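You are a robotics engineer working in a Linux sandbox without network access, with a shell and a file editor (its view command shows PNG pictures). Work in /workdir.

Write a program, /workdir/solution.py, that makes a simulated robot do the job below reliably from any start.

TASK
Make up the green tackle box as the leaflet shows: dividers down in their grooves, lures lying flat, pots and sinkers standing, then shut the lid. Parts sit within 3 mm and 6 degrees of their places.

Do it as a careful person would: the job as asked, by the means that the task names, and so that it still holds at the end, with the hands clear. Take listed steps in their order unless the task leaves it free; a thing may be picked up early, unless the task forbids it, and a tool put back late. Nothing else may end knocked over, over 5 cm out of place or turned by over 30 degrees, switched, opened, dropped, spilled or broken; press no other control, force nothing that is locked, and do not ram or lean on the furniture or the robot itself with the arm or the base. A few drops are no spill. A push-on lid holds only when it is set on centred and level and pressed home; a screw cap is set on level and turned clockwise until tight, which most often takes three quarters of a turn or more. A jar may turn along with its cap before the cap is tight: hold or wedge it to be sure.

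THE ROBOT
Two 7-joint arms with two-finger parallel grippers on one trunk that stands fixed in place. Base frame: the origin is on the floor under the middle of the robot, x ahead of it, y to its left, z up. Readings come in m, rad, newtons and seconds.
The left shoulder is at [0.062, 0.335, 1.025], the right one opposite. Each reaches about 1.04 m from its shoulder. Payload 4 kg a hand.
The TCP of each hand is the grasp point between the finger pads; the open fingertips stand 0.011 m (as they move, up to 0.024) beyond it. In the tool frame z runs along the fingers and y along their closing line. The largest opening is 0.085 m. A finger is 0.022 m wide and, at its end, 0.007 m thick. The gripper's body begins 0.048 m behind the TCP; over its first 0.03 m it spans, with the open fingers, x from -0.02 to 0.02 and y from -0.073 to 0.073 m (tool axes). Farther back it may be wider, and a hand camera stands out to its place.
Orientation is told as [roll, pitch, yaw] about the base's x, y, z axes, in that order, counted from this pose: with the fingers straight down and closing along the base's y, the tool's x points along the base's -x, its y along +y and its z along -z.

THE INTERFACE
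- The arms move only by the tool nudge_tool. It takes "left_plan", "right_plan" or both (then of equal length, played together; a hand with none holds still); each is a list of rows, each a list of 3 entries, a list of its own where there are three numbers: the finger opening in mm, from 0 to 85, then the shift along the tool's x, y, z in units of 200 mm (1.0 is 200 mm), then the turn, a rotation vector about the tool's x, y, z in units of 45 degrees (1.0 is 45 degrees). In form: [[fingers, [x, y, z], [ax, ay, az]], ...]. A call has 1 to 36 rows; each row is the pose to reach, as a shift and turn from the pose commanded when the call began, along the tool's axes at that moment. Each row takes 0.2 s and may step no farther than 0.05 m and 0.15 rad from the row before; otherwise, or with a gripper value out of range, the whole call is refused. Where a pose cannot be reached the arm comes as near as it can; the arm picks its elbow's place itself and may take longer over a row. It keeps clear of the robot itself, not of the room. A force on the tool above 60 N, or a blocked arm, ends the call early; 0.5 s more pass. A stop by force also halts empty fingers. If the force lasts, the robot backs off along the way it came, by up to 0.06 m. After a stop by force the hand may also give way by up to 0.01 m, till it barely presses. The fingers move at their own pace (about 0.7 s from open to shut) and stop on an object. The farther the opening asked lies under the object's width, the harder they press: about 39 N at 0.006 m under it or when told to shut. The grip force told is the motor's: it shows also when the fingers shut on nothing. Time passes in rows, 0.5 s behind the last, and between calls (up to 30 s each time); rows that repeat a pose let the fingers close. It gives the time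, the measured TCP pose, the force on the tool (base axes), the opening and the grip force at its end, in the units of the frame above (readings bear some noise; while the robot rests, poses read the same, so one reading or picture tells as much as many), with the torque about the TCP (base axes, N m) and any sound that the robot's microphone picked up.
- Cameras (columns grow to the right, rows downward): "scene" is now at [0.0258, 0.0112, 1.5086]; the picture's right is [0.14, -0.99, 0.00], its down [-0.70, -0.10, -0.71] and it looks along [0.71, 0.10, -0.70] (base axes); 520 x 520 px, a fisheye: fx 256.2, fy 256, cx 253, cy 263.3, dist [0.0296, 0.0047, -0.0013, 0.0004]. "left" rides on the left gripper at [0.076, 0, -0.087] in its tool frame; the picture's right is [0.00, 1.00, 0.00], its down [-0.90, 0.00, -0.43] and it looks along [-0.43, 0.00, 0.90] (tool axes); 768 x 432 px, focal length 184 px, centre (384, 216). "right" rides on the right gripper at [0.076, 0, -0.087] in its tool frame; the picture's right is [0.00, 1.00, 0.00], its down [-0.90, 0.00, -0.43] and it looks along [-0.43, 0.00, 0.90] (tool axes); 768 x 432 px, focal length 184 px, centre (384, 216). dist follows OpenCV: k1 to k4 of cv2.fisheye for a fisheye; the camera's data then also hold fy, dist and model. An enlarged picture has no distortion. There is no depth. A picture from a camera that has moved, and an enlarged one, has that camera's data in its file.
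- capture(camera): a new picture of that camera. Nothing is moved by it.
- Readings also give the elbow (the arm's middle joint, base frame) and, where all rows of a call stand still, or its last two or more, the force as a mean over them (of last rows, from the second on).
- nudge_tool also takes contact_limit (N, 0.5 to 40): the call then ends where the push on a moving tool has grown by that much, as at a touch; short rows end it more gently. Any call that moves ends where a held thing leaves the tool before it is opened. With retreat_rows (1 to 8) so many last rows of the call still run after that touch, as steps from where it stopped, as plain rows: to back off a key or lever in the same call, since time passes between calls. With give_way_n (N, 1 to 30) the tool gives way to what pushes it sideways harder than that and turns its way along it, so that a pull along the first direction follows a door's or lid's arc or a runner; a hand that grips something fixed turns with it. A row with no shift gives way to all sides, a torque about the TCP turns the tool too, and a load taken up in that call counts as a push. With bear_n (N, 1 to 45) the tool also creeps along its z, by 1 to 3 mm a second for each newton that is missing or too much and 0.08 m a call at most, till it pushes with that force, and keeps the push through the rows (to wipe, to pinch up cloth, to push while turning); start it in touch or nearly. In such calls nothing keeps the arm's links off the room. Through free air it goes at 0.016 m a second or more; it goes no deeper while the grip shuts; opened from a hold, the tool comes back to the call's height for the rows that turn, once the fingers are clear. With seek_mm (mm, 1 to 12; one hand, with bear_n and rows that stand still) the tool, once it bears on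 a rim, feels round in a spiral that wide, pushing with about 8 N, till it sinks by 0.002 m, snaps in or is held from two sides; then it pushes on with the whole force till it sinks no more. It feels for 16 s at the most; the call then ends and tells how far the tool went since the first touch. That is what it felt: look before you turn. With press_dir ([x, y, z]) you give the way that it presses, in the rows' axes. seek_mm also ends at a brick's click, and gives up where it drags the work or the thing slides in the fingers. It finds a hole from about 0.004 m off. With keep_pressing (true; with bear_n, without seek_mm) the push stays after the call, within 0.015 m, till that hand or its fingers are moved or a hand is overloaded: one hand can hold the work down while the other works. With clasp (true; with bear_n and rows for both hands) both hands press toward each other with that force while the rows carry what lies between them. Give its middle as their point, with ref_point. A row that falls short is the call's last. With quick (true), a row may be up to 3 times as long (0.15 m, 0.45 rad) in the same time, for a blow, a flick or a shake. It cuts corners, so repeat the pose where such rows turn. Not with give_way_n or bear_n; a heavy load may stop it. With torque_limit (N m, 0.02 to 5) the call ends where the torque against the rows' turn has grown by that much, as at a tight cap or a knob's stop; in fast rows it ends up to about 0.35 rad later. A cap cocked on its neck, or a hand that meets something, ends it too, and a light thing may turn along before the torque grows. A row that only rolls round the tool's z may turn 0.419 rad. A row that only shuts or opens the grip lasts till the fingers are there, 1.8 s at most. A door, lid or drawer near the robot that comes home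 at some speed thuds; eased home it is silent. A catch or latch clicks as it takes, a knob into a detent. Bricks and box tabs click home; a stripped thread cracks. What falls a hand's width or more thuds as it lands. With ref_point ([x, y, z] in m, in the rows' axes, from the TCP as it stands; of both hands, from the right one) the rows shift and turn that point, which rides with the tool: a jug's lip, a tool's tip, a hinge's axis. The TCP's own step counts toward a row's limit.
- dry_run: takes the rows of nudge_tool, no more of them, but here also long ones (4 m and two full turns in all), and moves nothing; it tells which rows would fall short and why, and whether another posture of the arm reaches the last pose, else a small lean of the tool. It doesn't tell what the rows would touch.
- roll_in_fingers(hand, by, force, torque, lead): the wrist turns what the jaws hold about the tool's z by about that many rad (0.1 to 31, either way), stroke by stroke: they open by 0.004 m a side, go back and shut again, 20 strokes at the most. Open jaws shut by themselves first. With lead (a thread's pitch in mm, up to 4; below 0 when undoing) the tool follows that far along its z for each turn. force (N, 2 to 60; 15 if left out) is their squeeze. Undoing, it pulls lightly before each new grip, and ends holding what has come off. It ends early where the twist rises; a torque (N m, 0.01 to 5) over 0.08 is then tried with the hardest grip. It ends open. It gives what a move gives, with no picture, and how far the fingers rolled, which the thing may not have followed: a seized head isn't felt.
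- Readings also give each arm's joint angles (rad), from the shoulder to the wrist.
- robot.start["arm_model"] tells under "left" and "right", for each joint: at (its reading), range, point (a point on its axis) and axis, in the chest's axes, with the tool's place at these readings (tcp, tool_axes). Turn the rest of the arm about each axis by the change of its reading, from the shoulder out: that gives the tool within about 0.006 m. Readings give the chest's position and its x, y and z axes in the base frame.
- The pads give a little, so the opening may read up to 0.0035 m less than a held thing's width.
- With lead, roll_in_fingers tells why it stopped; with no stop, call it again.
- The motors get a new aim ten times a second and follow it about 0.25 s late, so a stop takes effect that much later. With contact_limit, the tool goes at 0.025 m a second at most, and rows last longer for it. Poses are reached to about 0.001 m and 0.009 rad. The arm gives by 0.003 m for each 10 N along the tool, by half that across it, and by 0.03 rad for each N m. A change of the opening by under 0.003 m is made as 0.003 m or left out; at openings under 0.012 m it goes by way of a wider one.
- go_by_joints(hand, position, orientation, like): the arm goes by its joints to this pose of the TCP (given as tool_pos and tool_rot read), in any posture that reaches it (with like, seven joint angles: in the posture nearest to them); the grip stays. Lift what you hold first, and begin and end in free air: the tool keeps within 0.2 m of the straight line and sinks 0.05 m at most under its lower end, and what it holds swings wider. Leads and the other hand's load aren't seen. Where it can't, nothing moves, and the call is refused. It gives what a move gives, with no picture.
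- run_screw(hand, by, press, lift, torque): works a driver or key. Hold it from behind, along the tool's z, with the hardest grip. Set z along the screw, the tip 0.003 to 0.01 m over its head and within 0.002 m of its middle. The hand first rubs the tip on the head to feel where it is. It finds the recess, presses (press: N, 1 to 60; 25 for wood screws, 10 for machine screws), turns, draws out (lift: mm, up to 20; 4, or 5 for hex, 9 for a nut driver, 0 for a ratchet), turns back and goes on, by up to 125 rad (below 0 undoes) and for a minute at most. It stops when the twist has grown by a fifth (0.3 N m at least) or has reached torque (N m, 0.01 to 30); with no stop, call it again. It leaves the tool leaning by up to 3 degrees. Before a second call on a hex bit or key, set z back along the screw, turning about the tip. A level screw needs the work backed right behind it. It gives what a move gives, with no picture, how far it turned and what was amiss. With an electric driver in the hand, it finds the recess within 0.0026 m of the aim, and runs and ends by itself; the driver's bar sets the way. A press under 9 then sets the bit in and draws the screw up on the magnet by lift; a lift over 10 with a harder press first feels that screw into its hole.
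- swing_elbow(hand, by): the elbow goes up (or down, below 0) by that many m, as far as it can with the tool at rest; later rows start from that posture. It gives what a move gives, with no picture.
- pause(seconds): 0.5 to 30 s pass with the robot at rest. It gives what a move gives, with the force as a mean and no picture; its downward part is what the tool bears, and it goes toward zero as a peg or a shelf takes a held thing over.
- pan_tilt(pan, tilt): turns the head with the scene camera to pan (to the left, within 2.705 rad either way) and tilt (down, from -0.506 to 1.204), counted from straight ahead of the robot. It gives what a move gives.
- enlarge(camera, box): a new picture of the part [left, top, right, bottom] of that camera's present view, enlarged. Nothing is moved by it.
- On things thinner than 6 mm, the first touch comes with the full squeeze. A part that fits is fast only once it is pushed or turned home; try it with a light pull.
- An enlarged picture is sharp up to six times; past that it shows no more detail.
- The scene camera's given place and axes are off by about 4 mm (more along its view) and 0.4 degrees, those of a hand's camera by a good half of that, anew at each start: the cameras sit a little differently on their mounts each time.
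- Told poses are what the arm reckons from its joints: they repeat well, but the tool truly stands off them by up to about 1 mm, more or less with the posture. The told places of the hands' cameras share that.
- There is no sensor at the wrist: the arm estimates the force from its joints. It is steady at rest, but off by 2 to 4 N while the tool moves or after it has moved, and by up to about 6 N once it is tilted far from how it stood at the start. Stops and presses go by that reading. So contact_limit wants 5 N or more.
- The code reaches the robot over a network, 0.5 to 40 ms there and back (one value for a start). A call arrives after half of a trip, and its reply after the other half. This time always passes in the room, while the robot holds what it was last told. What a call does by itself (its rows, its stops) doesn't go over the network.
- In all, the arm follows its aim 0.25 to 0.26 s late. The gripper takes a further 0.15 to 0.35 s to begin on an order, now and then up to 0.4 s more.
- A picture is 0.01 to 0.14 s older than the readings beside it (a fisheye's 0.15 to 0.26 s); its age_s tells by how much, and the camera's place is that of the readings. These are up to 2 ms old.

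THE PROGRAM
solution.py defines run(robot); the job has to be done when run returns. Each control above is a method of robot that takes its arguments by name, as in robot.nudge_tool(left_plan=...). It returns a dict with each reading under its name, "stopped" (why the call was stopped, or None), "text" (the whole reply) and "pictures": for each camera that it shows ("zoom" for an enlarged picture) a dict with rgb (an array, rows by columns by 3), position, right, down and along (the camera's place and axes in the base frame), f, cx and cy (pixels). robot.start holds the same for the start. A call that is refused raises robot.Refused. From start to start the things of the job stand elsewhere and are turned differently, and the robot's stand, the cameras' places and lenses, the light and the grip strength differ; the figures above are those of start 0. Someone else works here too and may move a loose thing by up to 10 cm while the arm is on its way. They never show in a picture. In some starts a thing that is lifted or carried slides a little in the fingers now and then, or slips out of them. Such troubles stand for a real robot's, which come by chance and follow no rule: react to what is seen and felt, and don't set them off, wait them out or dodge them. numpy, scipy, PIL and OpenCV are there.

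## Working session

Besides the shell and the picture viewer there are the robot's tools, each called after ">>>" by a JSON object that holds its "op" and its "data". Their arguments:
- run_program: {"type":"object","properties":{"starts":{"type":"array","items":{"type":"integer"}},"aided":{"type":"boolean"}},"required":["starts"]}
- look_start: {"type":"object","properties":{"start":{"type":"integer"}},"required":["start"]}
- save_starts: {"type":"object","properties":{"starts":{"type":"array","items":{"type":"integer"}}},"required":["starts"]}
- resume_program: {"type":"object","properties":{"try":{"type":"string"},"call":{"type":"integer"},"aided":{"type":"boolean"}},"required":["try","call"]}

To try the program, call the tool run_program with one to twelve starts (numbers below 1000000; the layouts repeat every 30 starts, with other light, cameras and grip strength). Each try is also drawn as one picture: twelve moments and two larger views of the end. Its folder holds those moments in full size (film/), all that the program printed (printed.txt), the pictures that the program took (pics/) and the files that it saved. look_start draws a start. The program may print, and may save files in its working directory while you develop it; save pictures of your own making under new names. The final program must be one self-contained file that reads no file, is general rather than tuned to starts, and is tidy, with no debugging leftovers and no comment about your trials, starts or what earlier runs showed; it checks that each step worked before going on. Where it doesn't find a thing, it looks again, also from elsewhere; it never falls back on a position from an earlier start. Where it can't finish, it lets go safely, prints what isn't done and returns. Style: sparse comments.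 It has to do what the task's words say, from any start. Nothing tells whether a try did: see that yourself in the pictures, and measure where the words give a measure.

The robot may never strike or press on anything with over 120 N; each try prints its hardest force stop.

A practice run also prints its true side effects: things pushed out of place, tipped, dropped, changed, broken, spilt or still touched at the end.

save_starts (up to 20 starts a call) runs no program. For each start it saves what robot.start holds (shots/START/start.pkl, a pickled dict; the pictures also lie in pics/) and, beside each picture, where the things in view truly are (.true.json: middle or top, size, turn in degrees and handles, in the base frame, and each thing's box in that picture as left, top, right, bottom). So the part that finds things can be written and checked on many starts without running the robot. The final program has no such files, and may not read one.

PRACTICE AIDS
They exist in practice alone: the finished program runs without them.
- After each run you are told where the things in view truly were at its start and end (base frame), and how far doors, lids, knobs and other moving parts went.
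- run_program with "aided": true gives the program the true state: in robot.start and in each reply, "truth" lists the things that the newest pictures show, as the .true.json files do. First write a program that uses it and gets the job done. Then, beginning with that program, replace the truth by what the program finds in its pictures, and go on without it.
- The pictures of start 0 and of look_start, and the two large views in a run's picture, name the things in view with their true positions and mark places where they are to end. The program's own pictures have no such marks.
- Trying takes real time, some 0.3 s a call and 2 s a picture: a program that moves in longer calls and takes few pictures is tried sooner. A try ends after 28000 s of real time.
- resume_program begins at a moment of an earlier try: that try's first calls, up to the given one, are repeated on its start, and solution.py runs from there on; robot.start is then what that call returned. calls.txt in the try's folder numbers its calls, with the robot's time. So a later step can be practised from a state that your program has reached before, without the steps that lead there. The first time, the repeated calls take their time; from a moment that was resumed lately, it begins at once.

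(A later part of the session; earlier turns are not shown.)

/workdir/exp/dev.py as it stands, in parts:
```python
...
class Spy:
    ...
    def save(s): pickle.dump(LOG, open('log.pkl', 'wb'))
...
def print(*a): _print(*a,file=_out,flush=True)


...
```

View /workdir/runs/069_start302/film.png

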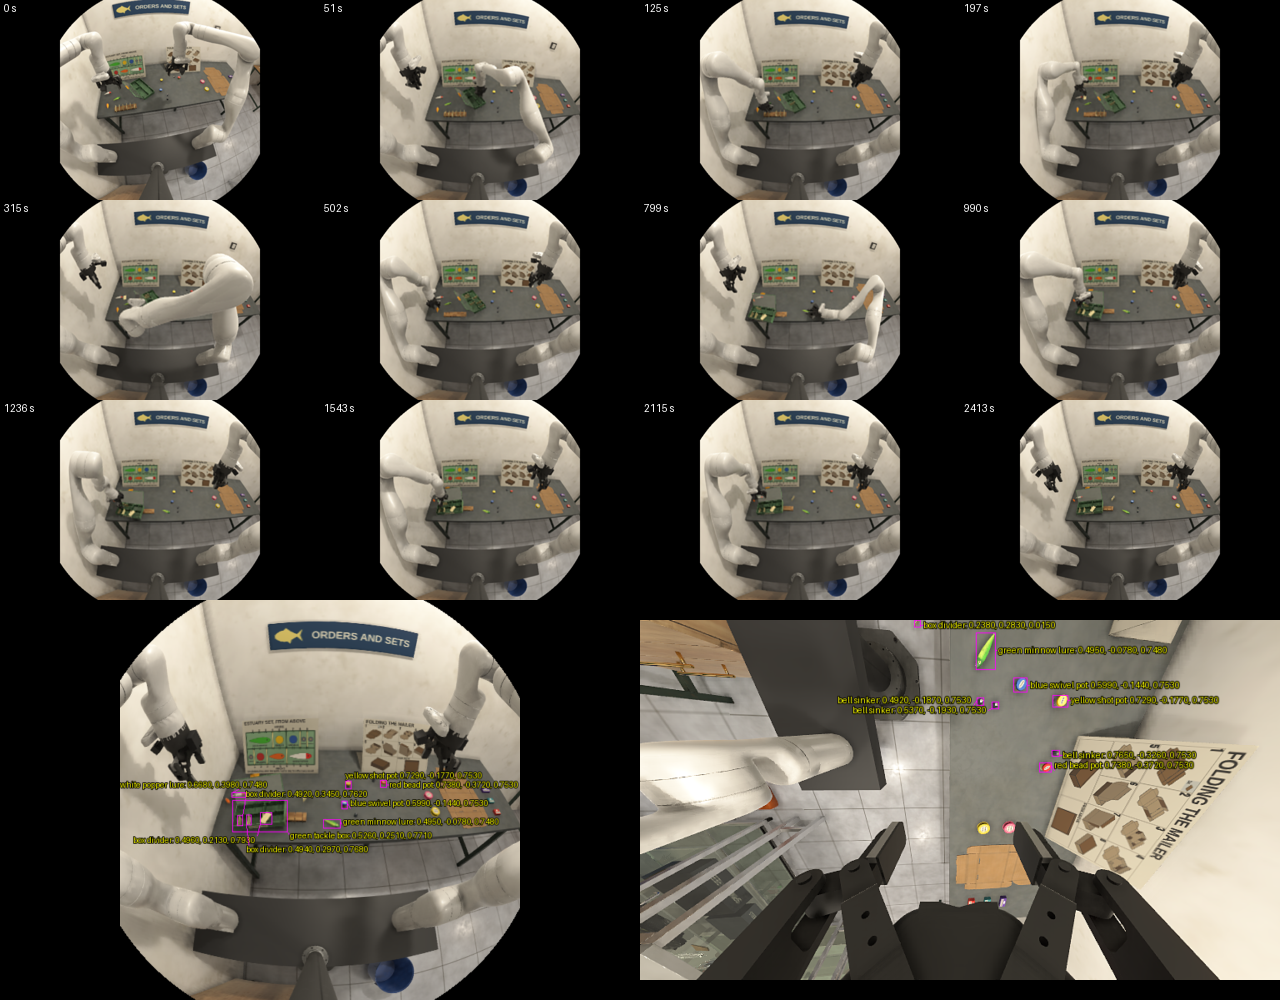

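```bash
cd /workdir && awk '$2>470 && $2<760' runs/069_start302/calls.txt | awk '{printf "%s:%s:%s ", $1,$2,substr($4,1,5)}'; echo; ls runs/069_start302/pics | grep png | tr '\n' ' ' | head -c 5000; cat mont.py
```

```text
337:470.3:go_by 338:470.3:enlar 339:472.7:nudge 340:472.7:enlar 341:473.5:nudge 342:474.9:nudge 343:476.2:nudge 344:477.5:nudge 345:478.6:nudge 346:480.0:go_by 347:481.4:go_by 348:483.0:go_by 349:484.3:go_by 350:484.3:enlar 351:486.2:nudge 352:486.2:enlar 353:487.0:nudge 354:488.9:nudge 355:490.2:nudge 356:491.5:nudge 357:492.6:nudge 358:492.6:enlar 359:492.7:enlar 360:494.4:nudge 361:497.7:go_by 362:499.3:go_by 363:499.3:enlar 364:501.9:nudge 365:501.9:enlar 366:502.8:nudge 367:503.6:nudge 368:504.4:nudge 369:505.9:nudge 370:506.7:nudge 371:508.0:nudge 372:509.3:nudge 373:510.4:nudge 374:512.2:go_by 375:513.3:go_by 376:514.8:go_by 377:516.3:go_by 378:517.6:go_by 379:518.8:go_by 380:519.9:go_by 381:521.0:go_by 382:522.1:go_by 383:522.1:enlar 384:524.0:nudge 385:524.0:enlar 386:524.8:nudge 387:525.5:nudge 388:526.2:nudge 389:527.0:nudge 390:527.7:nudge 391:529.6:nudge 392:530.8:nudge 393:532.2:nudge 394:533.3:nudge 395:533.3:enlar 396:536.6:go_by 397:536.6:enlar 398:536.6:enlar 399:536.6:enlar 400:536.7:enlar 401:536.7:enlar 402:536.7:enlar 403:549.4:go_by 404:549.5:enlar 405:549.5:enlar 406:549.5:enlar 407:549.5:enlar 408:549.6:enlar 409:549.6:enlar 410:556.5:go_by 411:564.2:go_by 412:564.2:enlar 413:564.3:enlar 414:564.3:enlar 415:564.3:enlar 416:564.4:enlar 417:564.4:enlar 418:567.6:nudge 419:576.0:go_by 420:576.1:enlar 421:579.4:go_by 422:579.5:enlar 423:579.5:enlar 424:579.5:enlar 425:579.5:enlar 426:579.6:enlar 427:579.6:enlar 428:583.4:go_by 429:585.2:nudge 430:588.4:go_by 431:588.4:enlar 432:593.5:go_by 433:593.6:enlar 434:598.7:go_by 435:598.7:enlar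 436:603.8:go_by 437:603.8:enlar 438:613.4:go_by 439:613.5:enlar 440:618.6:go_by 441:618.6:enlar 442:623.8:go_by 443:623.8:enlar 444:628.9:go_by 445:629.0:enlar 446:629.0:enlar 447:640.7:go_by 448:642.2:go_by 449:642.2:enlar 450:647.4:go_by 451:647.4:enlar 452:652.6:go_by 453:653.7:go_by 454:653.7:enlar 455:658.8:go_by 456:658.8:enlar 457:658.9:enlar 458:666.9:go_by 459:668.5:go_by 460:668.6:enlar 461:673.7:go_by 462:673.8:enlar 463:678.9:go_by 464:678.9:enlar 465:684.0:go_by 466:684.0:enlar 467:684.0:enlar 468:690.1:go_by 469:690.1:enlar 470:695.2:go_by 471:695.2:enlar 472:700.4:go_by 473:700.4:enlar 474:705.5:go_by 475:705.5:enlar 476:705.5:enlar 477:712.9:go_by 478:718.0:go_by 479:718.0:enlar 480:723.2:go_by 481:724.3:go_by 482:724.3:enlar 483:729.5:go_by 484:729.5:enlar 485:730.6:go_by 486:735.8:go_by 487:735.8:enlar 488:735.8:enlar 489:750.7:go_by 490:752.0:nudge 491:758.2:go_by 492:758.2:enlar 
000_left.png 000_right.png 000_scene.png 005_zoom.png 007_zoom.png 014_zoom.png 016_zoom.png 020_scene.png 021_zoom.png 022_zoom.png 023_zoom.png 024_zoom.png 025_zoom.png 026_zoom.png 031_zoom.png 033_zoom.png 053_zoom.png 054_zoom.png 055_zoom.png 056_zoom.png 057_zoom.png 058_zoom.png 064_zoom.png 065_zoom.png 067_zoom.png 088_zoom.png 091_zoom.png 1000_zoom.png 1002_zoom.png 1003_zoom.png 1004_zoom.png 1005_zoom.png 1006_zoom.png 1007_zoom.png 1010_zoom.png 1012_zoom.png 1017_zoom.png 1019_zoom.png 101_zoom.png 1021_zoom.png 1024_zoom.png 1029_zoom.png 102_zoom.png 1031_zoom.png 1033_zoom.png 1036_zoom.png 1040_zoom.png 1044_zoom.png 1046_zoom.png 1048_zoom.png 1051_zoom.png 1054_zoom.png 1056_zoom.png 1058_zoom.png 1060_zoom.png 1061_zoom.png 1064_zoom.png 1066_zoom.png 1068_zoom.png 1071_zoom.png 1075_zoom.png 1076_zoom.png 1078_zoom.png 108_zoom.png 1099_zoom.png 109_zoom.png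 1103_zoom.png 1105_zoom.png 1107_zoom.png 1109_zoom.png 1111_zoom.png 1112_zoom.png 1113_zoom.png 1114_zoom.png 1115_zoom.png 1116_zoom.png 1119_zoom.png 1121_zoom.png 1122_zoom.png 1123_zoom.png 1124_zoom.png 1125_zoom.png 1126_zoom.png 1128_zoom.png 112_zoom.png 1130_zoom.png 1131_zoom.png 1132_zoom.png 1133_zoom.png 1134_zoom.png 1135_zoom.png 1137_zoom.png 1139_zoom.png 1140_zoom.png 1141_zoom.png 1142_zoom.png 1143_zoom.png 1144_zoom.png 1146_zoom.png 1148_zoom.png 1149_zoom.png 1150_zoom.png 1151_zoom.png 1152_zoom.png 1153_zoom.png 1155_zoom.png 1157_zoom.png 1158_zoom.png 1159_zoom.png 1160_zoom.png 1161_zoom.png 1162_zoom.png 1165_zoom.png 1167_zoom.png 1168_zoom.png 1169_zoom.png 1170_zoom.png 1171_zoom.png 1172_zoom.png 1174_zoom.png 1176_zoom.png 1177_zoom.png 1178_zoom.png 1179_zoom.png 1180_zoom.png 1181_zoom.png 1183_zoom.png 1185_zoom.png 1186_zoom.png 1187_zoom.png 1188_zoom.png 1189_zoom.png 1190_zoom.png 1192_zoom.png 1194_zoom.png 1195_zoom.png 1196_zoom.png 1197_zoom.png 1198_zoom.png 1199_zoom.png 1201_zoom.png 1203_zoom.png 1204_zoom.png 1205_zoom.png 1206_zoom.png 1207_zoom.png 1208_zoom.png 1210_zoom.png 1212_zoom.png 1213_zoom.png 1214_zoom.png 1215_zoom.png 1216_zoom.png 1217_zoom.png 1219_zoom.png 1221_zoom.png 1222_zoom.png 1223_zoom.png 1224_zoom.png 1225_zoom.png 1226_zoom.png 1228_zoom.png 1230_zoom.png 1231_zoom.png 1232_zoom.png 1233_zoom.png 1234_zoom.png 1235_zoom.png 1237_zoom.png 1239_zoom.png 1240_zoom.png 1241_zoom.png 1242_zoom.png 1243_zoom.png 1244_zoom.png 1246_zoom.png 1249_zoom.png 1250_zoom.png 1251_zoom.png 1252_zoom.png 1253_zoom.png 1254_zoom.png 1256_zoom.png 1258_zoom.png 1259_zoom.png 1260_zoom.png 1261_zoom.png 1262_zoom.png 1263_zoom.png 1265_zoom.png 1267_zoom.png 1268_zoom.png 1269_zoom.png 1270_zoom.png 1271_zoom.png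 1272_zoom.png 1274_zoom.png 1276_zoom.png 1277_zoom.png 1278_zoom.png 1279_zoom.png 1280_zoom.png 1281_zoom.png 1283_zoom.png 1285_zoom.png 1286_zoom.png 1287_zoom.png 1288_zoom.png 1289_zoom.png 1290_zoom.png 1292_zoom.png 1294_zoom.png 1295_zoom.png 1296_zoom.png 1297_zoom.png 1298_zoom.png 1299_zoom.png 1301_zoom.png 1303_zoom.png 1304_zoom.png 1305_zoom.png 1306_zoom.png 1307_zoom.png 1308_zoom.png 1310_zoom.png 1312_zoom.png 1313_zoom.png 1314_zoom.png 1315_zoom.png 1316_zoom.png 1317_zoom.png 1319_zoom.png 1321_zoom.png 1322_zoom.png 1323_zoom.png 1324_zoom.png 1325_zoom.png 1326_zoom.png 1328_zoom.png 132_zoom.png 1330_zoom.png 1331_zoom.png 1332_zoom.png 1333_zoom.png 1334_zoom.png 1335_zoom.png 1338_zoom.png 1340_zoom.png 1341_zoom.png 1342_zoom.png 1343_zoom.png 1344_zoom.png 1345_zoom.png 1347_zoom.png 1349_zoom.png 1350_zoom.png 1351_zoom.png 1352_zoom.png 1353_zoom.png 1354_zoom.png 1356_zoom.png 1358_zoom.png 1359_zoom.png 135_zoom.png 1360_zoom.png 1361_zoom.png 1362_zoom.png 1363_zoom.png 1365_zoom.png 1367_zoom.png 1368_zoom.png 1369_zoom.png 1370_zoom.png 1371_zoom.png 1372_zoom.png 1374_zoom.png 1376_zoom.png 1377_zoom.png 1378_zoom.png 1379_zoom.png 1380_zoom.png 1381_zoom.png 1383_zoom.png 141_zoom.png 142_zoom.png 147_zoom.png 148_zoom.png 150_zoom.png 168_zoom.png 169_zoom.png 170_zoom.png 171_zoom.png 172_zoom.png 173_zoom.png 177_zoom.png 180_zoom.png 182_zoom.png 184_zoom.png 185_zoom.png 190_zoom.png 191_zoom.png 193_zoom.png 217_zoom.png 219_zoom.png 229_zoom.png 230_zoom.png 236_zoom.png 237_zoom.png 239_zoom.png 260_zoom.png 263_zoom.png 271_zoom.png 272_zoom.png 278_zoom.png 279_zoom.png 281_zoom.png 298_zoom.png 300_zoom.png 311_zoom.png 312_zoom.png 317_zoom.png 319_zoom.png 348_zoom.png 353_zoom.png 355_zoom.png 375_zoom.png 379_zoom.png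 381_zoom.png 392_zoom.png 394_zoom.png 400_zoom.png 401_zoom.png 405_zoom.png 408_zoom.png 426_zoom.png 428_zoom.png 439_zoom.png 441_zoom.png 442_zoom.png 443_zoom.png 444_zoom.png 445_zoom.png 446_zoom.png 448_zoom.png 449_zoom.png 450_zoom.png 451_zoom.png 452_zoom.png 453_zoom.png 457_zoom.png 458_zoom.png 459_zoom.png 460_zoom.png 461_zoom.png 462_zoom.png 465_zoom.png 467_zoom.png 468_zoom.png 469_zoom.png 470_zoom.png 471_zoom.png 472_zoom.png 476_zoom.png 478_zoom.png 481_zoom.png 483import sys
from PIL import Image
out,cols=sys.argv[1],int(sys.argv[2]); ims=[Image.open(f) for f in sys.argv[3:]]
w=max(i.width for i in ims);h=max(i.height for i in ims)
M=Image.new('RGB',(w*cols,h*((len(ims)+cols-1)//cols)))
for k,i in enumerate(ims): M.paste(i,(w*(k%cols),h*(k//cols)))
M.save(out)
```

```bash
cd /workdir && sed -n 300,490p src/f_job.py
```

```text
            left = (place - self.tool()[:3, 3]) @ way
            for length, stride in ((min(left, 0.025), 0.008), (left - 0.025, 0.02)):
                if length > MM:
                    self.rig.nudge(self.hand, length * way, stride)

    def pinch(self, T, stance):
        """Goes in from close by and shuts the fingers on what is at T."""
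        rig, hand, hold = self.rig, self.hand, stance.hold
        hold.price += 1.5  # stays on a hold that fails
        rig.settle(hand, shifted(T @ hold.tool, 0.3 * stance.lift), 0.6 * MM)
        rig.approach(hand, T @ hold.tool, 0.008)
        rig.settle(hand, T @ hold.tool, 0.5 * MM)
        asked = max(0, hold.width - hold.squeeze)
        if not asked + 0.5 + hold.squeeze / 8 < rig.grip(hand, asked) < hold.width + 4:
            rig.grip(hand, stance.opening)
            raise Trouble("the fingers didn't get the hold they were after")
        hold.price -= 1.5

    def take(self, thing, stance):
        """Lifts a thing, unless the close look calls for another plan."""
        thing.T, boxed = stance.T, self.world.off_box(thing.place) < 0
        self.enter(stance)
        if self.world.racked(thing):
            self.see_rack()
        elif boxed:
            self.see_box(14 * MM)
        self.note_face(thing, self.see(thing, (8 if thing.sure or self.world.racked(thing) else 22) * MM, 15 * DEG))
        if not self.planner.fits(thing, stance):
            stance.hold.price += 0.3
            return self.count("look", thing.kind, 16)
        self.box_in_doubt |= boxed
        self.rig.approach(self.hand, shifted(thing.T @ stance.hold.tool, 0.35 * stance.lift))
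        self.note_face(thing, self.see(thing, 3 * MM, 3 * DEG))
        thing.sure = False
        self.pinch(thing.T, stance)
        self.world.loose.remove(thing)
        self.held, self.hold = Thing(thing.kind, inverse(self.tool()) @ thing.T), stance.hold
        self.held.T[1, 3] = inverse(stance.hold.tool)[1, 3]  # the fingers have centred it
        self.grasp, self.held.flipped = self.rig.width(self.hand), thing.flipped
        self.leave()

    def note_face(self, thing, view):
        """Keeps the first pictures of a lure's upper side, to know it by after a fall."""
        if thing.kind.form == "lure" and thing.fit and len(self.faces.setdefault(thing.kind, [])) < 3 and shows_eye(thing, view):
            self.faces[thing.kind].append(speckles(thing, view, self.world.screens(thing)))

    def count(self, what, which, most):
        self.tries[what, which] += 1
        if self.tries[what, which] > most:
            raise Stuck(f"too many tries to {what}")

    def holding(self):
        return self.held is not None and self.rig.width(self.hand) > self.rig.asked[self.hand] + 0.5 + self.hold.squeeze / 8

    def put(self, stance):
        rig, world, hand, held = self.rig, self.world, self.hand, self.held
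        boxed, local = world.off_box(stance.T[:3, 3]) < 0, inverse(world.box) @ stance.T
        drop = boxed * stance.hold.drop

        def goal(above):
            return shifted(world.box @ local if boxed else stance.T, above * Z) @ inverse(held.T)

        self.enter(stance)
        if boxed:
            self.see_box(14 * MM)
            rig.approach(hand, goal(0.037 - drop))
            self.see_box(2 * MM)
            if abs(rig.width(hand) - self.grasp) > 0.9:
                raise Trouble(f"the {held.kind.name} has shifted in the fingers")
        rig.settle(hand, goal(0.035 - drop if boxed else 0.016))
        touched = rig.slide(hand, goal(-0.5 * MM if boxed else -3 * MM), 0.008, touch=7)
        short = self.tool()[2, 3] - goal(0)[2, 3]
        if touched and boxed and short > (5 if held.kind is SINKER else 20) * MM:
            self.box_in_doubt = True
            raise Trouble(f"something is in the {held.kind.name}'s way")
        self.box_in_doubt |= boxed and short > 2 * MM
        if not self.holding():
            raise Trouble(f"the {held.kind.name} has slipped")
        thing = Thing(held.kind, goal(-drop) @ held.T, sure=not held.flipped)
        self.held = None
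        world.loose.append(thing)
        rig.grip(hand, stance.opening)
        self.leave()
        if thing.sure:
            self.verify(thing)

    def carry(self, move):
        self.take(move.thing, move.pick)
        if self.held:
            self.put(move.put)

    def shove(self, thing, stance, way=None):
        """Pinches a thing and slides it along a way on the table or, with none given, to its seat."""
        rig, hand, thing.T = self.rig, stance.hand, stance.T
        self.enter(stance)
        self.see_box(14 * MM) if way is None else self.see(thing, 8 * MM, 15 * DEG)
        rig.approach(hand, shifted(thing.T @ stance.hold.tool, 0.35 * stance.lift))
        if way is None:
            self.see_box(2 * MM)
        self.see(thing, 4 * MM, 6 * DEG)
        if self.planner.fits(thing, stance):
            self.pinch(thing.T, stance)
            thing.T = self.world.seating(thing)[1] if way is None else shifted(thing.T, way)
            try:
                rig.approach(hand, thing.T @ stance.hold.tool, 3 * MM)
                rig.settle(hand, thing.T @ stance.hold.tool, 0.5 * MM)
            finally:
                rig.grip(hand, stance.opening)
        self.leave()
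        self.verify(thing)

    def verify(self, thing):
        """Measures a thing that has just been let go."""
        boxed = self.world.off_box(thing.place) < 0
        if boxed:
            self.see_box(3 * MM)
        (self.see_roll if thing.kind.form == "lure" else self.see)(thing, (6 if boxed else 12) * MM, 12 * DEG)
        self.box_in_doubt |= boxed and thing.kind.round and thing.quality < 0.6
        self.book(thing)

    def set_down(self):
        """Puts the held thing on the table, where it can be taken anew."""
        here, fixed = copy.copy(self.held), self.world.obstacles()
        here.T = self.tool() @ here.T
        for targets in self.planner.rests(here):
            stance = self.planner.puts(here.kind, self.hold, targets, fixed).get(self.hand)
            if stance:
                return self.put(stance)
        raise Stuck(f"no room to put the {here.kind.name} down")

    def flatten(self, lure):
        """Rolls a lure onto its flat under the shut fingertips, if need be; tells whether it was."""
        rig, height = self.rig, lure.kind.height
        stance = self.planner.touch(lure.T, fingertips((10, 0, height / MM), (180, 150, 210)), 0, lure)
        if stance is None:
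            lure.rolled = False
            return False
        hand = stance.hand

        def tips(above):
            return shifted(lure.T @ stance.hold.tool, above * Z)

        def hover():
            if self.world.off_box(lure.place) < 0:
                self.see_box(14 * MM)
            self.see(lure, 14 * MM, 15 * DEG)
            return lure.T

        self.enter(stance)
        before = hover()
        for stroke in range(7):
            rig.approach(hand, tips(14 * MM))
            roll = self.see_roll(lure, 5 * MM, 4 * DEG)
            if not lure.rolled or stroke == 6:
                break
            rig.settle(hand, tips(8 * MM), 0.6 * MM)
            rig.slide(hand, tips(-5 * MM), 0.003, touch=5)
            rig.nudge(hand, -0.8 * MM * Z)
            gone = 0
            if stroke % 3 == 2 and roll <= -28 * DEG:
                roll = -roll
            for _ in range(3):
                way = np.clip(gone + (roll + DEG) * height, -9 * MM, 9 * MM) - gone
                rig.nudge(hand, way * lure.T[:3, 1], 2 * MM)
                lure.T, gone = shifted(lure.T, way / 2 * lure.T[:3, 1]), gone + way
                roll = self.see_roll(lure, 5 * MM, 4 * DEG)
                if abs(roll + DEG) < 1.2 * DEG or abs(gone) > 8.9 * MM:
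                    break
            rig.nudge(hand, 4 * MM * Z, MM)
        lure.rolled = False
        self.leave()
        lure.T = hover() if stroke else before
        return stroke > 0

    def coax(self, thing, stance, way, press):
        """Feels down to a thing or to the floor beside it, and goes along with the fingertips that much deeper."""
        rig, hand, before = self.rig, stance.hand, thing.place
        self.enter(stance)
        if self.world.off_box(before) < 0:
            self.see_box(14 * MM)
        self.see(thing, 5 * MM, 8 * DEG)
        tips = shifted(stance.T @ stance.hold.tool, thing.place - before)
        self.world.loose.remove(thing)
        self.suspect(thing.place + way / 2)
        for above in (0.032, 0.006) if press < 0 else (0.025,):
            rig.settle(hand, shifted(tips, above * Z), 0.5 * MM)
        if rig.slide(hand, shifted(tips, -8 * MM * Z), 4 * MM, touch=5):
            rig.nudge(hand, -press * Z, MM)
            rig.nudge(hand, way, 3 * MM, touch=12)
        rig.nudge(hand, 5 * MM * Z, 2 * MM)
        self.leave()
```

```bash
cd /workdir && python - <<'E'
import glob,os,re
from PIL import Image, ImageDraw
d='runs/069_start302/'
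fs=sorted(glob.glob(d+'pics/*.png'),key=lambda f:int(os.path.basename(f).split('_')[0]))
calls=[l.split() for l in open(d+'calls.txt')]
pc=[c for c in calls if c[3] in('enlarge','capture')]
fs=[f for f in fs if not os.path.basename(f).startswith('000')]
print(len(fs),len(pc))
sel=[(f,c) for f,c in zip(fs,pc) if 358<=int(c[0])<=400]
M=Image.new('RGB',(4*400,((len(sel)+3)//4)*320))
for k,(f,c) in enumerate(sel):
    im=Image.open(f); im.thumbnail((400,320)); ImageDraw.Draw(im).text((4,4),f'{c[0]} t={c[1]} {os.path.basename(f)}',fill=(255,255,0)); M.paste(im,(400*(k%4),320*(k//4)))
M.save('v.png')
E
cat > pv.py <<'E'
import glob,os,sys
from PIL import Image, ImageDraw
d='runs/'+sys.argv[1]+'/'; a,b=int(sys.argv[2]),int(sys.argv[3]); W=int(sys.argv[4]) if len(sys.argv)>4 else 400
fs=sorted(glob.glob(d+'pics/*.png'),key=lambda f:int(os.path.basename(f).split('_')[0]))
calls=[l.split() for l in open(d+'calls.txt')]
pc=[c for c in calls if c[3] in('enlarge','capture')]
fs=[f for f in fs if not os.path.basename(f).startswith('000')]
sel=[(f,c) for f,c in zip(fs,pc) if a<=int(c[0])<=b]
n=1600//W; H=int(W*.8)
M=Image.new('RGB',(n*W,((len(sel)+n-1)//n)*H))
for k,(f,c) in enumerate(sel):
    im=Image.open(f); im.thumbnail((W,H)); ImageDraw.Draw(im).text((4,4),f'{c[0]} t={c[1]} {os.path.basename(f)}',fill=(255,255,0)); M.paste(im,(W*(k%n),H*(k//n)))
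M.save('v.png'); print(len(fs),len(pc),len(sel))
E
```

```text
607 607
```

View /workdir/v.png

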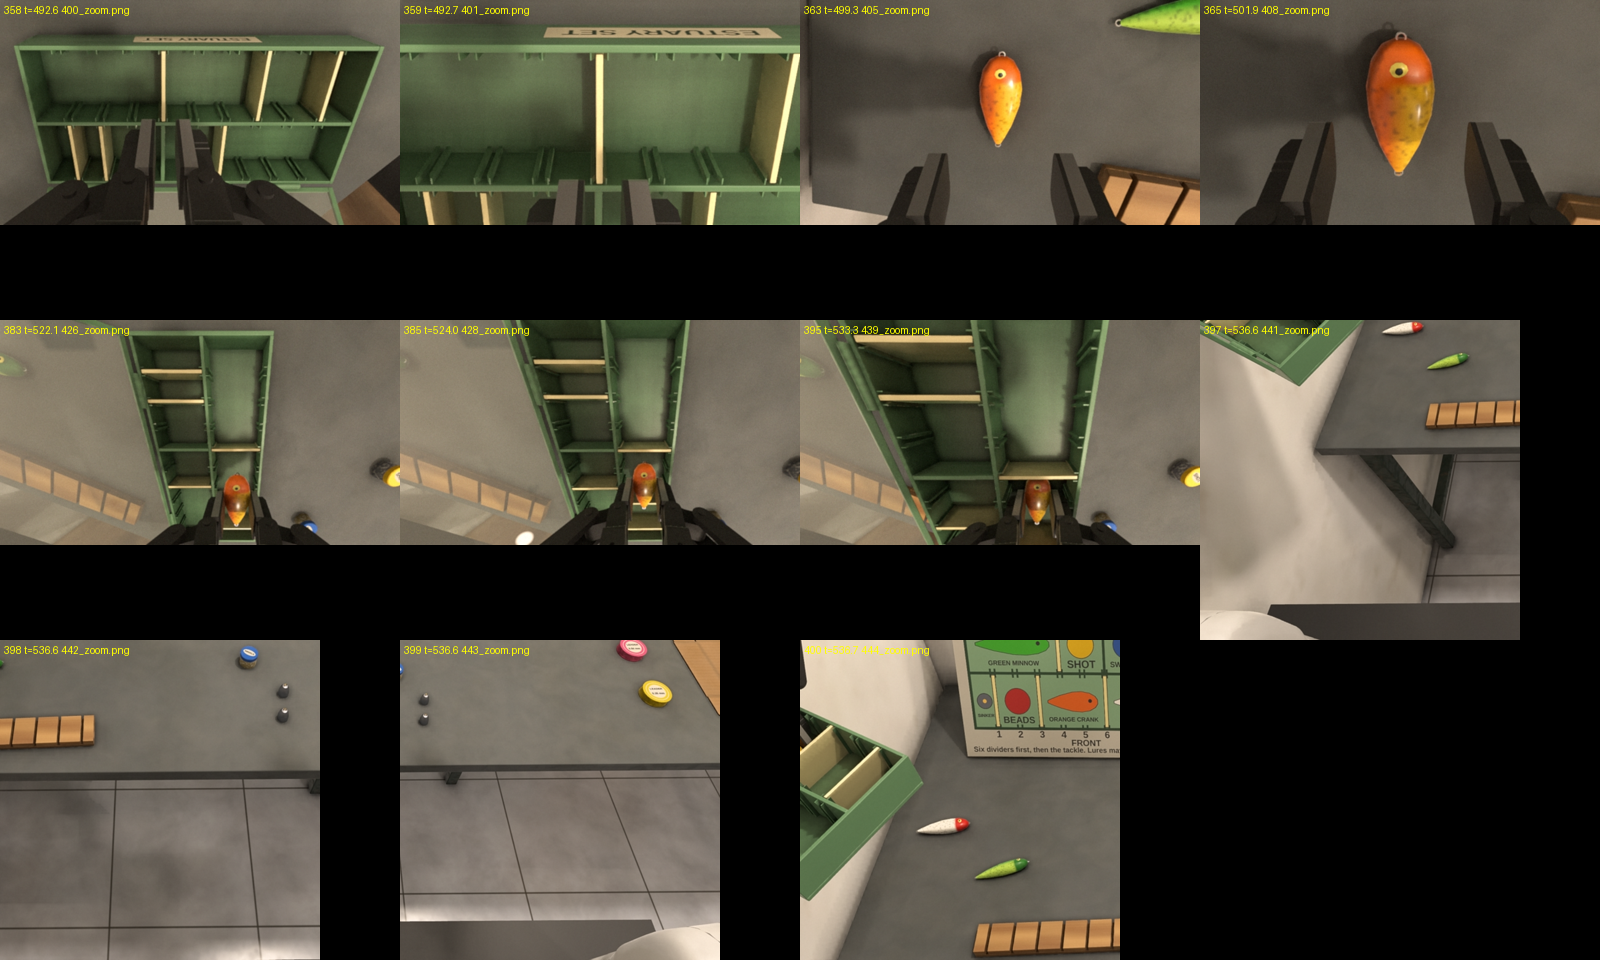

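```bash
cd /workdir && cat src/e_plan.py | sed -n 1,330p
```

```text
# ---------------------------------------------------------------- planning

LID_OPENING = 24
LEEWAY = 0.046  # how far the box may end from where it stood


class World:
    """What stands where. Packed parts are kept by their place in the leaflet, in the box's frame."""

    def __init__(self):
        self.front = self.wall = self.box = self.lid = self.rack = None
        self.cards, self.loose, self.packed = [], [], {}
        self.drawn, self.reserved = np.zeros(3), []  # how far the box has been drawn, and where it is yet to go

    def floors(self):
        table = block((self.front / MM, self.back() / MM), (-1200, self.wall / MM), (TABLE / MM - 40, TABLE / MM))
        return np.vstack([table, placed(self.box, BOX_BODY[0])])

    def back(self):
        return max([self.front + 0.63] + [card[0, 3] + 0.17 for card in self.cards])

    def room(self):
        wall, back = self.wall / MM, self.back() / MM
        return np.vstack([block((-500, 1500), (wall, wall + 300), (0, 2500), 8),
                          block((back, back + 300), (-1500, 1500), (0, 2500), 12),
                          block((-150, 147), (-600, 600), (0, 900), 8), block((-60, 70), (-60, 60), (0, 1600), 20)]
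                         + [placed(card, CARD_BODY) for card in self.cards])

    def part(self, slot):
        return Thing(LEAFLET[slot][0], self.box @ self.packed[slot], sure=True)

    def things(self, without=None):
        return [thing for thing in self.loose + [self.part(slot) for slot in self.packed]
                if without is None or thing.kind is not without.kind or apart(thing.T, without.T)[0] > MM]

    def rack_body(self):
        return RACK_BODY[:0] if self.rack is None else placed(self.rack, RACK_BODY)

    def parts(self, without=None):
        return np.vstack([placed(self.box, BOX_BODY[1:]), self.rack_body()]
                         + [placed(thing.T, thing.kind.body) for thing in self.things(without)])

    def obstacles(self, without=None):
        return np.vstack([self.room(), self.parts(without), placed(lid_pose(self.box, self.lid), LID_BODY)])

    def blocks(self):
        return np.vstack([self.floors(), self.obstacles()])

    def screens(self, without=None):
        """The blocks that can't be seen through."""
        return np.vstack([self.parts(without), placed(lid_pose(self.box, self.lid), LID_OPAQUE)])

    def off_box(self, place):
        """How far outside the box's outline a place lies."""
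        return (np.abs(apply(inverse(self.box), place))[..., :2] - [0.123, 0.0605]).max(-1)

    def veiled(self, place):
        """Whether a place lies under the open lid."""
        x, y, _ = apply(inverse(self.box), place)
        return abs(x) < 0.14 and 0.06 < y < 0.15

    def over_rack(self, place):
        return self.rack is not None and (np.abs(apply(inverse(self.rack), place)[:2]) < [0.1, 0.02]).all()

    def racked(self, thing):
        return thing.kind is DIVIDER and thing.upright and self.over_rack(thing.place)

    def floor_under(self, place):
        return self.seat(0)[2, 3] if self.off_box(place) < 0 else TABLE + 6 * MM * self.over_rack(place)

    def move_rack(self, T):
        """Where the rack isn't known any more, nor are the dividers in it."""
        for thing in list(filter(self.racked, self.loose)):
            if T is None:
                self.loose.remove(thing)
            else:
                thing.T = T @ inverse(self.rack) @ thing.T
        self.rack = T

    def move_box(self, T):
        for thing in self.loose:
            if self.off_box(thing.place) < 0:
                thing.T = T @ inverse(self.box) @ thing.T
        self.box = T

    def correct(self, place, reach, by):
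        """Passes a correction on to the things near a place that only a survey has shown."""
        for thing in self.loose:
            if not thing.sure and not self.racked(thing) and np.linalg.norm(thing.place - place) < reach:
                thing.T = shifted(thing.T, by * [1, 1, 0])

    def seat(self, slot):
        _, row, number = LEAFLET[slot]
        return self.box @ pose(np.array([groove(number), row * ROW, FLOOR]) * MM)

    def missing(self):
        return Counter(kind for kind, _, _ in LEAFLET) - Counter(thing.kind for thing in self.things())

    def due(self):
        return [slot for slot in range(len(LEAFLET)) if slot not in self.packed]

    def strays(self):
        return [thing for thing in self.loose if self.off_box(thing.place) < 3 * MM]

    def seating(self, thing):
        """The nearest free slot for a thing, and the pose in that seat which is most like its own."""
        slot = min((slot for slot in self.due() if LEAFLET[slot][0] is thing.kind),
                   key=lambda slot: apart(self.seat(slot), thing.T)[0])
        if thing.kind.round and thing.upright:
            return slot, pose(self.seat(slot)[:3, 3], thing.T[:3, :3])
        return slot, min(spun(self.seat(slot), 180), key=lambda T: apart(T, thing.T)[1])

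    def to_open(self, thing):
        """The way from a thing in the box to the middle line of its row, clear of what stands across that."""
        x, y, _ = apply(inverse(self.box), thing.place)
        spot, along = apply(self.box, [x, np.sign(y) * ROW * MM, 12 * MM]), self.box[:3, 0]
        ahead, back = 0.1 * depths(spot, 0.1 * np.array([along, -along]), self.parts(thing))
        wanted = min(0.048, (ahead + back) / 2)
        return (spot - thing.place) * [1, 1, 0] + along * (max(0, wanted - back) - max(0, wanted - ahead))

    def pack(self, thing, slot):
        """A divider's groove tells its place better than a picture does."""
        self.loose.remove(thing)
        self.packed[slot] = inverse(self.box) @ (self.seat(slot) if thing.kind is DIVIDER else thing.T)

    def unpack(self, slot):
        self.loose.append(self.part(slot))
        del self.packed[slot]
        return self.loose[-1]

    def releases(self, slot):
        """The poses in which a part may be let go at its seat."""
        return spun(self.seat(slot), 5 if LEAFLET[slot][0].form == "pot" else 180)


class Hold:
    """A way to hold a part: a point of it lies at pad (across, up from the tip); all in mm.

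    The fingers are asked for squeeze less than the width. In the box they let go at drop over the seat.
    """

    def __init__(self, point, rot, width, pad=(0, 0), price=0.0, squeeze=5.5, drop=0.0):
        self.width, self.price, self.squeeze, self.drop = width, price, squeeze, drop * MM
        self.tool = pose((np.array(point) - rot @ [pad[0], 0, tip_depth(width) - pad[1]]) * MM, rot)


def pitched(pitch, heading=0, roll=0):
    return turn(Z * heading * DEG) @ turn(X * roll * DEG) @ turn(Y * pitch * DEG) @ DOWN


PITCHES = (0, 12, -12, 25, -25, 40, -40)


def corner(pitch):
    """The place on a pitched pad's end that is to meet a part: the lower, the more it is pitched."""
    return -11 * np.clip(pitch / 45, -1, 1), 0


@functools.cache
def packing_holds(kind):
    """The holds that leave the fingers room at the part's seat."""
    if kind is DIVIDER:
        beside_sinker = [Hold((0, y, z), pitched(pitch, 90), 2.5, corner(pitch), 4)
                         for y, z in ((11, 19.5), (15, 22)) for pitch in (45, -45)]
        return beside_sinker + [Hold((0, 0, 29.5), pitched(pitch, 90), 2.5, (0, bite - abs(pitch) / 15), price)
                                for pitch in PITCHES for bite, price in ((13, 0), (6, 3))]
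    if kind is SINKER:
        return [Hold((0, 0, z), pitched(45, 0, roll), 16.3, corner(45), price + abs(roll) / 2, drop=19.8 - z)
                for z, price in ((5, 0), (7, 2)) for roll in (0, 2, -2)]
    if kind.round:
        return [Hold((0, 0, z - abs(pitch) / 30), pitched(pitch), 28, corner(pitch), price)
                for pitch in PITCHES for z, price in ((19, 0), (22.5, 4))]
    return [Hold((12 * (kind is not CRANK), 0, 4.5), pitched(pitch, heading), kind.width, corner(pitch))
            for pitch in PITCHES for heading in (0, 180)]


@functools.cache
def all_holds(kind):
    """Every sound pinch on a part, from all sides and with any part of the pads."""
    across, ends, faces = np.eye(3), turn(X * 90 * DEG), turn(Z * 90 * DEG)
    if kind is DIVIDER:
        pinches = [((0, y, z), faces, 2.5, abs(y) / 30) for y in (0, -18, 18) for z in (8, 21.5)]
        pinches += [((0, 0, z), across, 55, 0.5) for z in (5.5, 14.75, 24)]
        pinches += [((0, y, 14.75), ends, 29.5, 0.5 + abs(y) / 30) for y in (0, -15, 15)]
    elif kind is SINKER:
        pinches = [((0, 0, 7), across, 16, 0), ((0, 0, 13), across, 14.5, 1), ((0, 0, 11), ends, 22, 2)]
    elif kind.round:
        pinches = [((0, 0, z), across, 27.5, price) for z, price in ((13, 0), (22, 0.3), (24, 2), (4, 1.5))]
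        pinches += [((x, 0, 13), ends, 26, 0.5 - x / 5) for x in (0, -9)]
    else:
        pinches = [((x, 0, kind.height / 2 / MM), turn(Z * yaw * DEG) @ turn(X * roll * DEG), kind.width,
                    abs(yaw) / 12 + abs(roll) / 10 + abs(x - 10) / 10)
                   for x in (10, 0) for yaw in (0, 25, -25) for roll in (0, 15, -15)]
    pads = [((0, 9), 0), ((0, 5), 0.2), ((0, 2), 0.8)] + [
        ((side * x, up), price) for x, up, price in ((7, 4, 0.6), (3.5, 1.5, 1), (9.5, 1.5, 1.5)) for side in (1, -1)]
    return [Hold(point, frame @ turn(Y * angle * DEG) @ DOWN @ turn(Z * flip), width, pad, price + extra,
                 1.7 if kind is SINKER and width < 16 else 5.5)  # a hard squeeze pushes a taper out of the fingers
            for point, frame, width, price in pinches for angle in range(0, 360, 15) for flip in (0, np.pi)
            for pad, extra in pads[:2 if width < 3 else None]]


def sliding_holds(kind):
    """Pinches that needn't bear a part's weight: at its top, or on a lure anywhere along it or at its ends."""
    if kind is SINKER:
        return [Hold((0, 0, z), pitched(pitch), width, corner(pitch), price, squeeze)
                for pitch in PITCHES for z, width, price, squeeze in ((5, 16.3, 0, 5.5), (13, 14.2, 2, 1.7))]
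    if kind.round:
        off_centre = [Hold((side * x, 0, 23.6), pitched(side * pitch), 2 * np.sqrt(14 ** 2 - x ** 2), (-11 * side, 0), x)
                      for x in (5, 8) for pitch in (12, 25) for side in (1, -1)]
        return off_centre + [Hold((0, 0, z), pitched(pitch), 28, corner(pitch), price)
                             for pitch in PITCHES for z, price in ((22, 0), (23.8, 2))]
    points = skin(kind, 600)[0] / MM
    pinches = [(x, 0, 2 * points[np.abs(points[:, 0] - x) < 11, 1].max(), abs(x - 8) / 12)
               for x in np.arange(points[:, 0].min() + 4, points[:, 0].max(), 1)] + [(0, 90, np.ptp(points[:, 0]) - 1, 4)]
    return [Hold((x, 0, 5.5), pitched(pitch, heading + half, roll), width, corner(pitch), price + abs(roll) / 5)
            for x, heading, width, price in pinches for half in (0, 180)
            for pitch, roll in ((0, 0), (20, 0), (-20, 0), (0, 7), (0, -7))]


def fingertips(point, headings):
    """Shut fingers, set down on a point; the first heading is the best."""
    return [Hold(point, pitched(pitch, heading), 0, (-11 * np.sign(pitch), 0), 2.0 * (heading != headings[0]))
            for pitch in PITCHES for heading in headings]


def wall_holds():
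    return [Hold((groove(number), -57.5, RIM), pitched(pitch, heading), 7, (0, 7))
            for number in (1.5, 3.5, 4.5, 6.5, 8.5) for pitch in (0, 25, -25) for heading in (0, 180)]


def lid_path(box, along, flip, pitch, lean):
    """Tool poses that straddle the lid's edge: the far finger tips it over, the near one lets it down."""
    path = []
    for angle in [*np.linspace(LID_STOP / DEG + 4, 84, 9), *np.linspace(68, 15 - 0.36 * lean, 13)]:
        leaning = turn(X * np.interp(angle, [20, 70], [lean, 0]) * DEG)
        rot = leaning @ turn(Y * pitch * DEG) @ turn(Z * flip * DEG) @ DOWN
        edge = apply(lid_pose(pose(), angle * DEG), np.array([along, 1 - LID_LENGTH, 1]) * MM)
        aside = leaning @ Y * (-10.5 if angle > 75 else 10.5)
        path.append(pose(edge + (aside - rot[:, 2] * (tip_depth(LID_OPENING) - np.interp(angle, [10, 60], [7, 12]))) * MM, rot))
    return box @ np.array(path)


# How a hand meets a part at pose T: with that opening, from the posture q, which lies at lift above it.
Stance = namedtuple("Stance", "price hand hold T opening lift q")
Move = namedtuple("Move", "price thing pick put")
Stroke = namedtuple("Stroke", "stance way press")


def cheapest(options):
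    return min(filter(None, options), key=lambda option: option.price, default=None)


def lean_price(tools):
    lean = np.arccos(np.clip(-tools[..., 2, 2], -1, 1)) / DEG
    return np.where(lean < 62, (lean / 42) ** 2, np.inf)


class Planner:
    SWIVELS = np.array([0, 0.35, -0.35, 0.7, -0.7, 1.1, -1.1])

    def __init__(self, rig, world):
        self.rig, self.world = rig, world
        self.shunned = {hand: [] for hand in HANDS}

    def supposing(self, **changes):
        """A planner for a world that differs from this one."""
        other = copy.copy(self)
        other.world = copy.copy(self.world)
        vars(other.world).update(changes)
        return other

    def other_arm(self, hand, parked=False):
        other = HANDS[hand == "left"]
        T, links = self.rig.chains[other].links(PARKED if parked else self.rig.joints(other))
        return np.vstack([links[0], placed(T[0], block((-70, 70), (-70, 70), (-240, 25), 25))])

    def postures(self, hand, paths, fixed):
        """For each path of tool poses, the price and the first posture of the arm's best way along it."""
        chain, count = self.rig.chains[hand], len(self.SWIVELS)
        swivel, q, first = np.tile(self.SWIVELS, len(paths)), None, None
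        price, fixed = 0.4 * np.abs(swivel), np.vstack([fixed, self.world.floors(), self.other_arm(hand, parked=True)])
        for T in np.repeat(paths, count, axis=0).transpose(1, 0, 2, 3):
            before = q
            q, sound = chain.solve(T, swivel, q)
            first = q if first is None else first
            gap = clearance(chain.links(q)[1], fixed)
            sound &= (gap > 0) & (np.abs(q[:, 6]) < 2.85) & (np.abs(q[:, 5]) > 0.25) & (q[:, 3] > 0.3)
            if before is not None:
                sound &= np.abs(q - before).max(1) < 1
            for posture in self.shunned[hand]:
                sound &= np.abs(q - posture).max(1) > 0.25
            strain = 6 * np.maximum(0, 0.75 - q[:, 3]) + 2 * np.maximum(0, 0.6 - np.abs(q[:, 5])) + 0.05 * q[:, 6] ** 2
            price += np.where(sound, strain + 60 * (0.03 - gap), np.inf) / paths.shape[1]
        best = price.reshape(-1, count).argmin(1) + count * np.arange(len(paths))
        return price[best], first[best]

    def stances(self, hold, poses, margins, fixed, body=None, slanted=False):
        """Each hand's best stance at one of the poses, the fingers open by one of the margins (mm)."""
        poses = poses[np.isfinite(lean_price(poses @ hold.tool))]
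        shut = placed(poses @ hold.tool, gripper(hold.width))
        room = clearance(shut, self.world.floors()) if len(poses) else np.zeros(0)
        if (room > -MM).any():
            poses, room = (a[(room > -MM) & (clearance(shut, fixed) > 0.2 * MM)] for a in (poses, room))
        if not (room > -MM).any():
            return {}
        tools = poses @ hold.tool
        lifts, price = np.tile(0.07 * Z, (len(poses), 1)), lean_price(tools) + np.maximum(0, 1 - room / MM)
        if slanted:
            lifts, price = np.vstack([lifts, -0.11 * tools[:, :3, 2]]), np.append(price, price + 1)
            poses, tools = np.tile(poses, (2, 1, 1)), np.tile(tools, (2, 1, 1))
        paths = np.repeat(tools[:, None], 6, axis=1)
        paths[..., :3, 3] += lifts[:, None] * np.array([1, 0.7, 0.45, 0.25, 0.1, 0])[:, None]
        gaps = np.array([clearance(placed(paths, gripper(min(85, hold.width + margin))).reshape(len(paths), -1, 16), fixed)
                         for margin in margins])
        tight = np.where(gaps > 0.2 * MM, 3 / (1 + np.abs(gaps) / MM) - 20 * gaps + 0.7 * np.arange(len(margins))[:, None], np.inf)
        price += tight.min(0)
        openings = np.minimum(85, hold.width + np.array(margins)[tight.argmin(0)])
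        for opening in set(openings):
            price[(openings == opening) & (clearance(placed(paths[:, 0], gripper(opening)), fixed) < 3 * MM)] = np.inf
        if body is not None:
            load = placed(paths[:, :3] @ inverse(hold.tool), body).reshape(len(paths), -1, 16)
            price[clearance(load, fixed) < -1.5 * MM] = np.inf
        free, found = np.flatnonzero(np.isfinite(price)), {}
        for hand in HANDS if len(free) else ():
            strain, q = self.postures(hand, paths[free][:, [0, -1]], fixed)
            best = (strain + price[free]).argmin()
            k = free[best]
            if np.isfinite(strain[best]):
```

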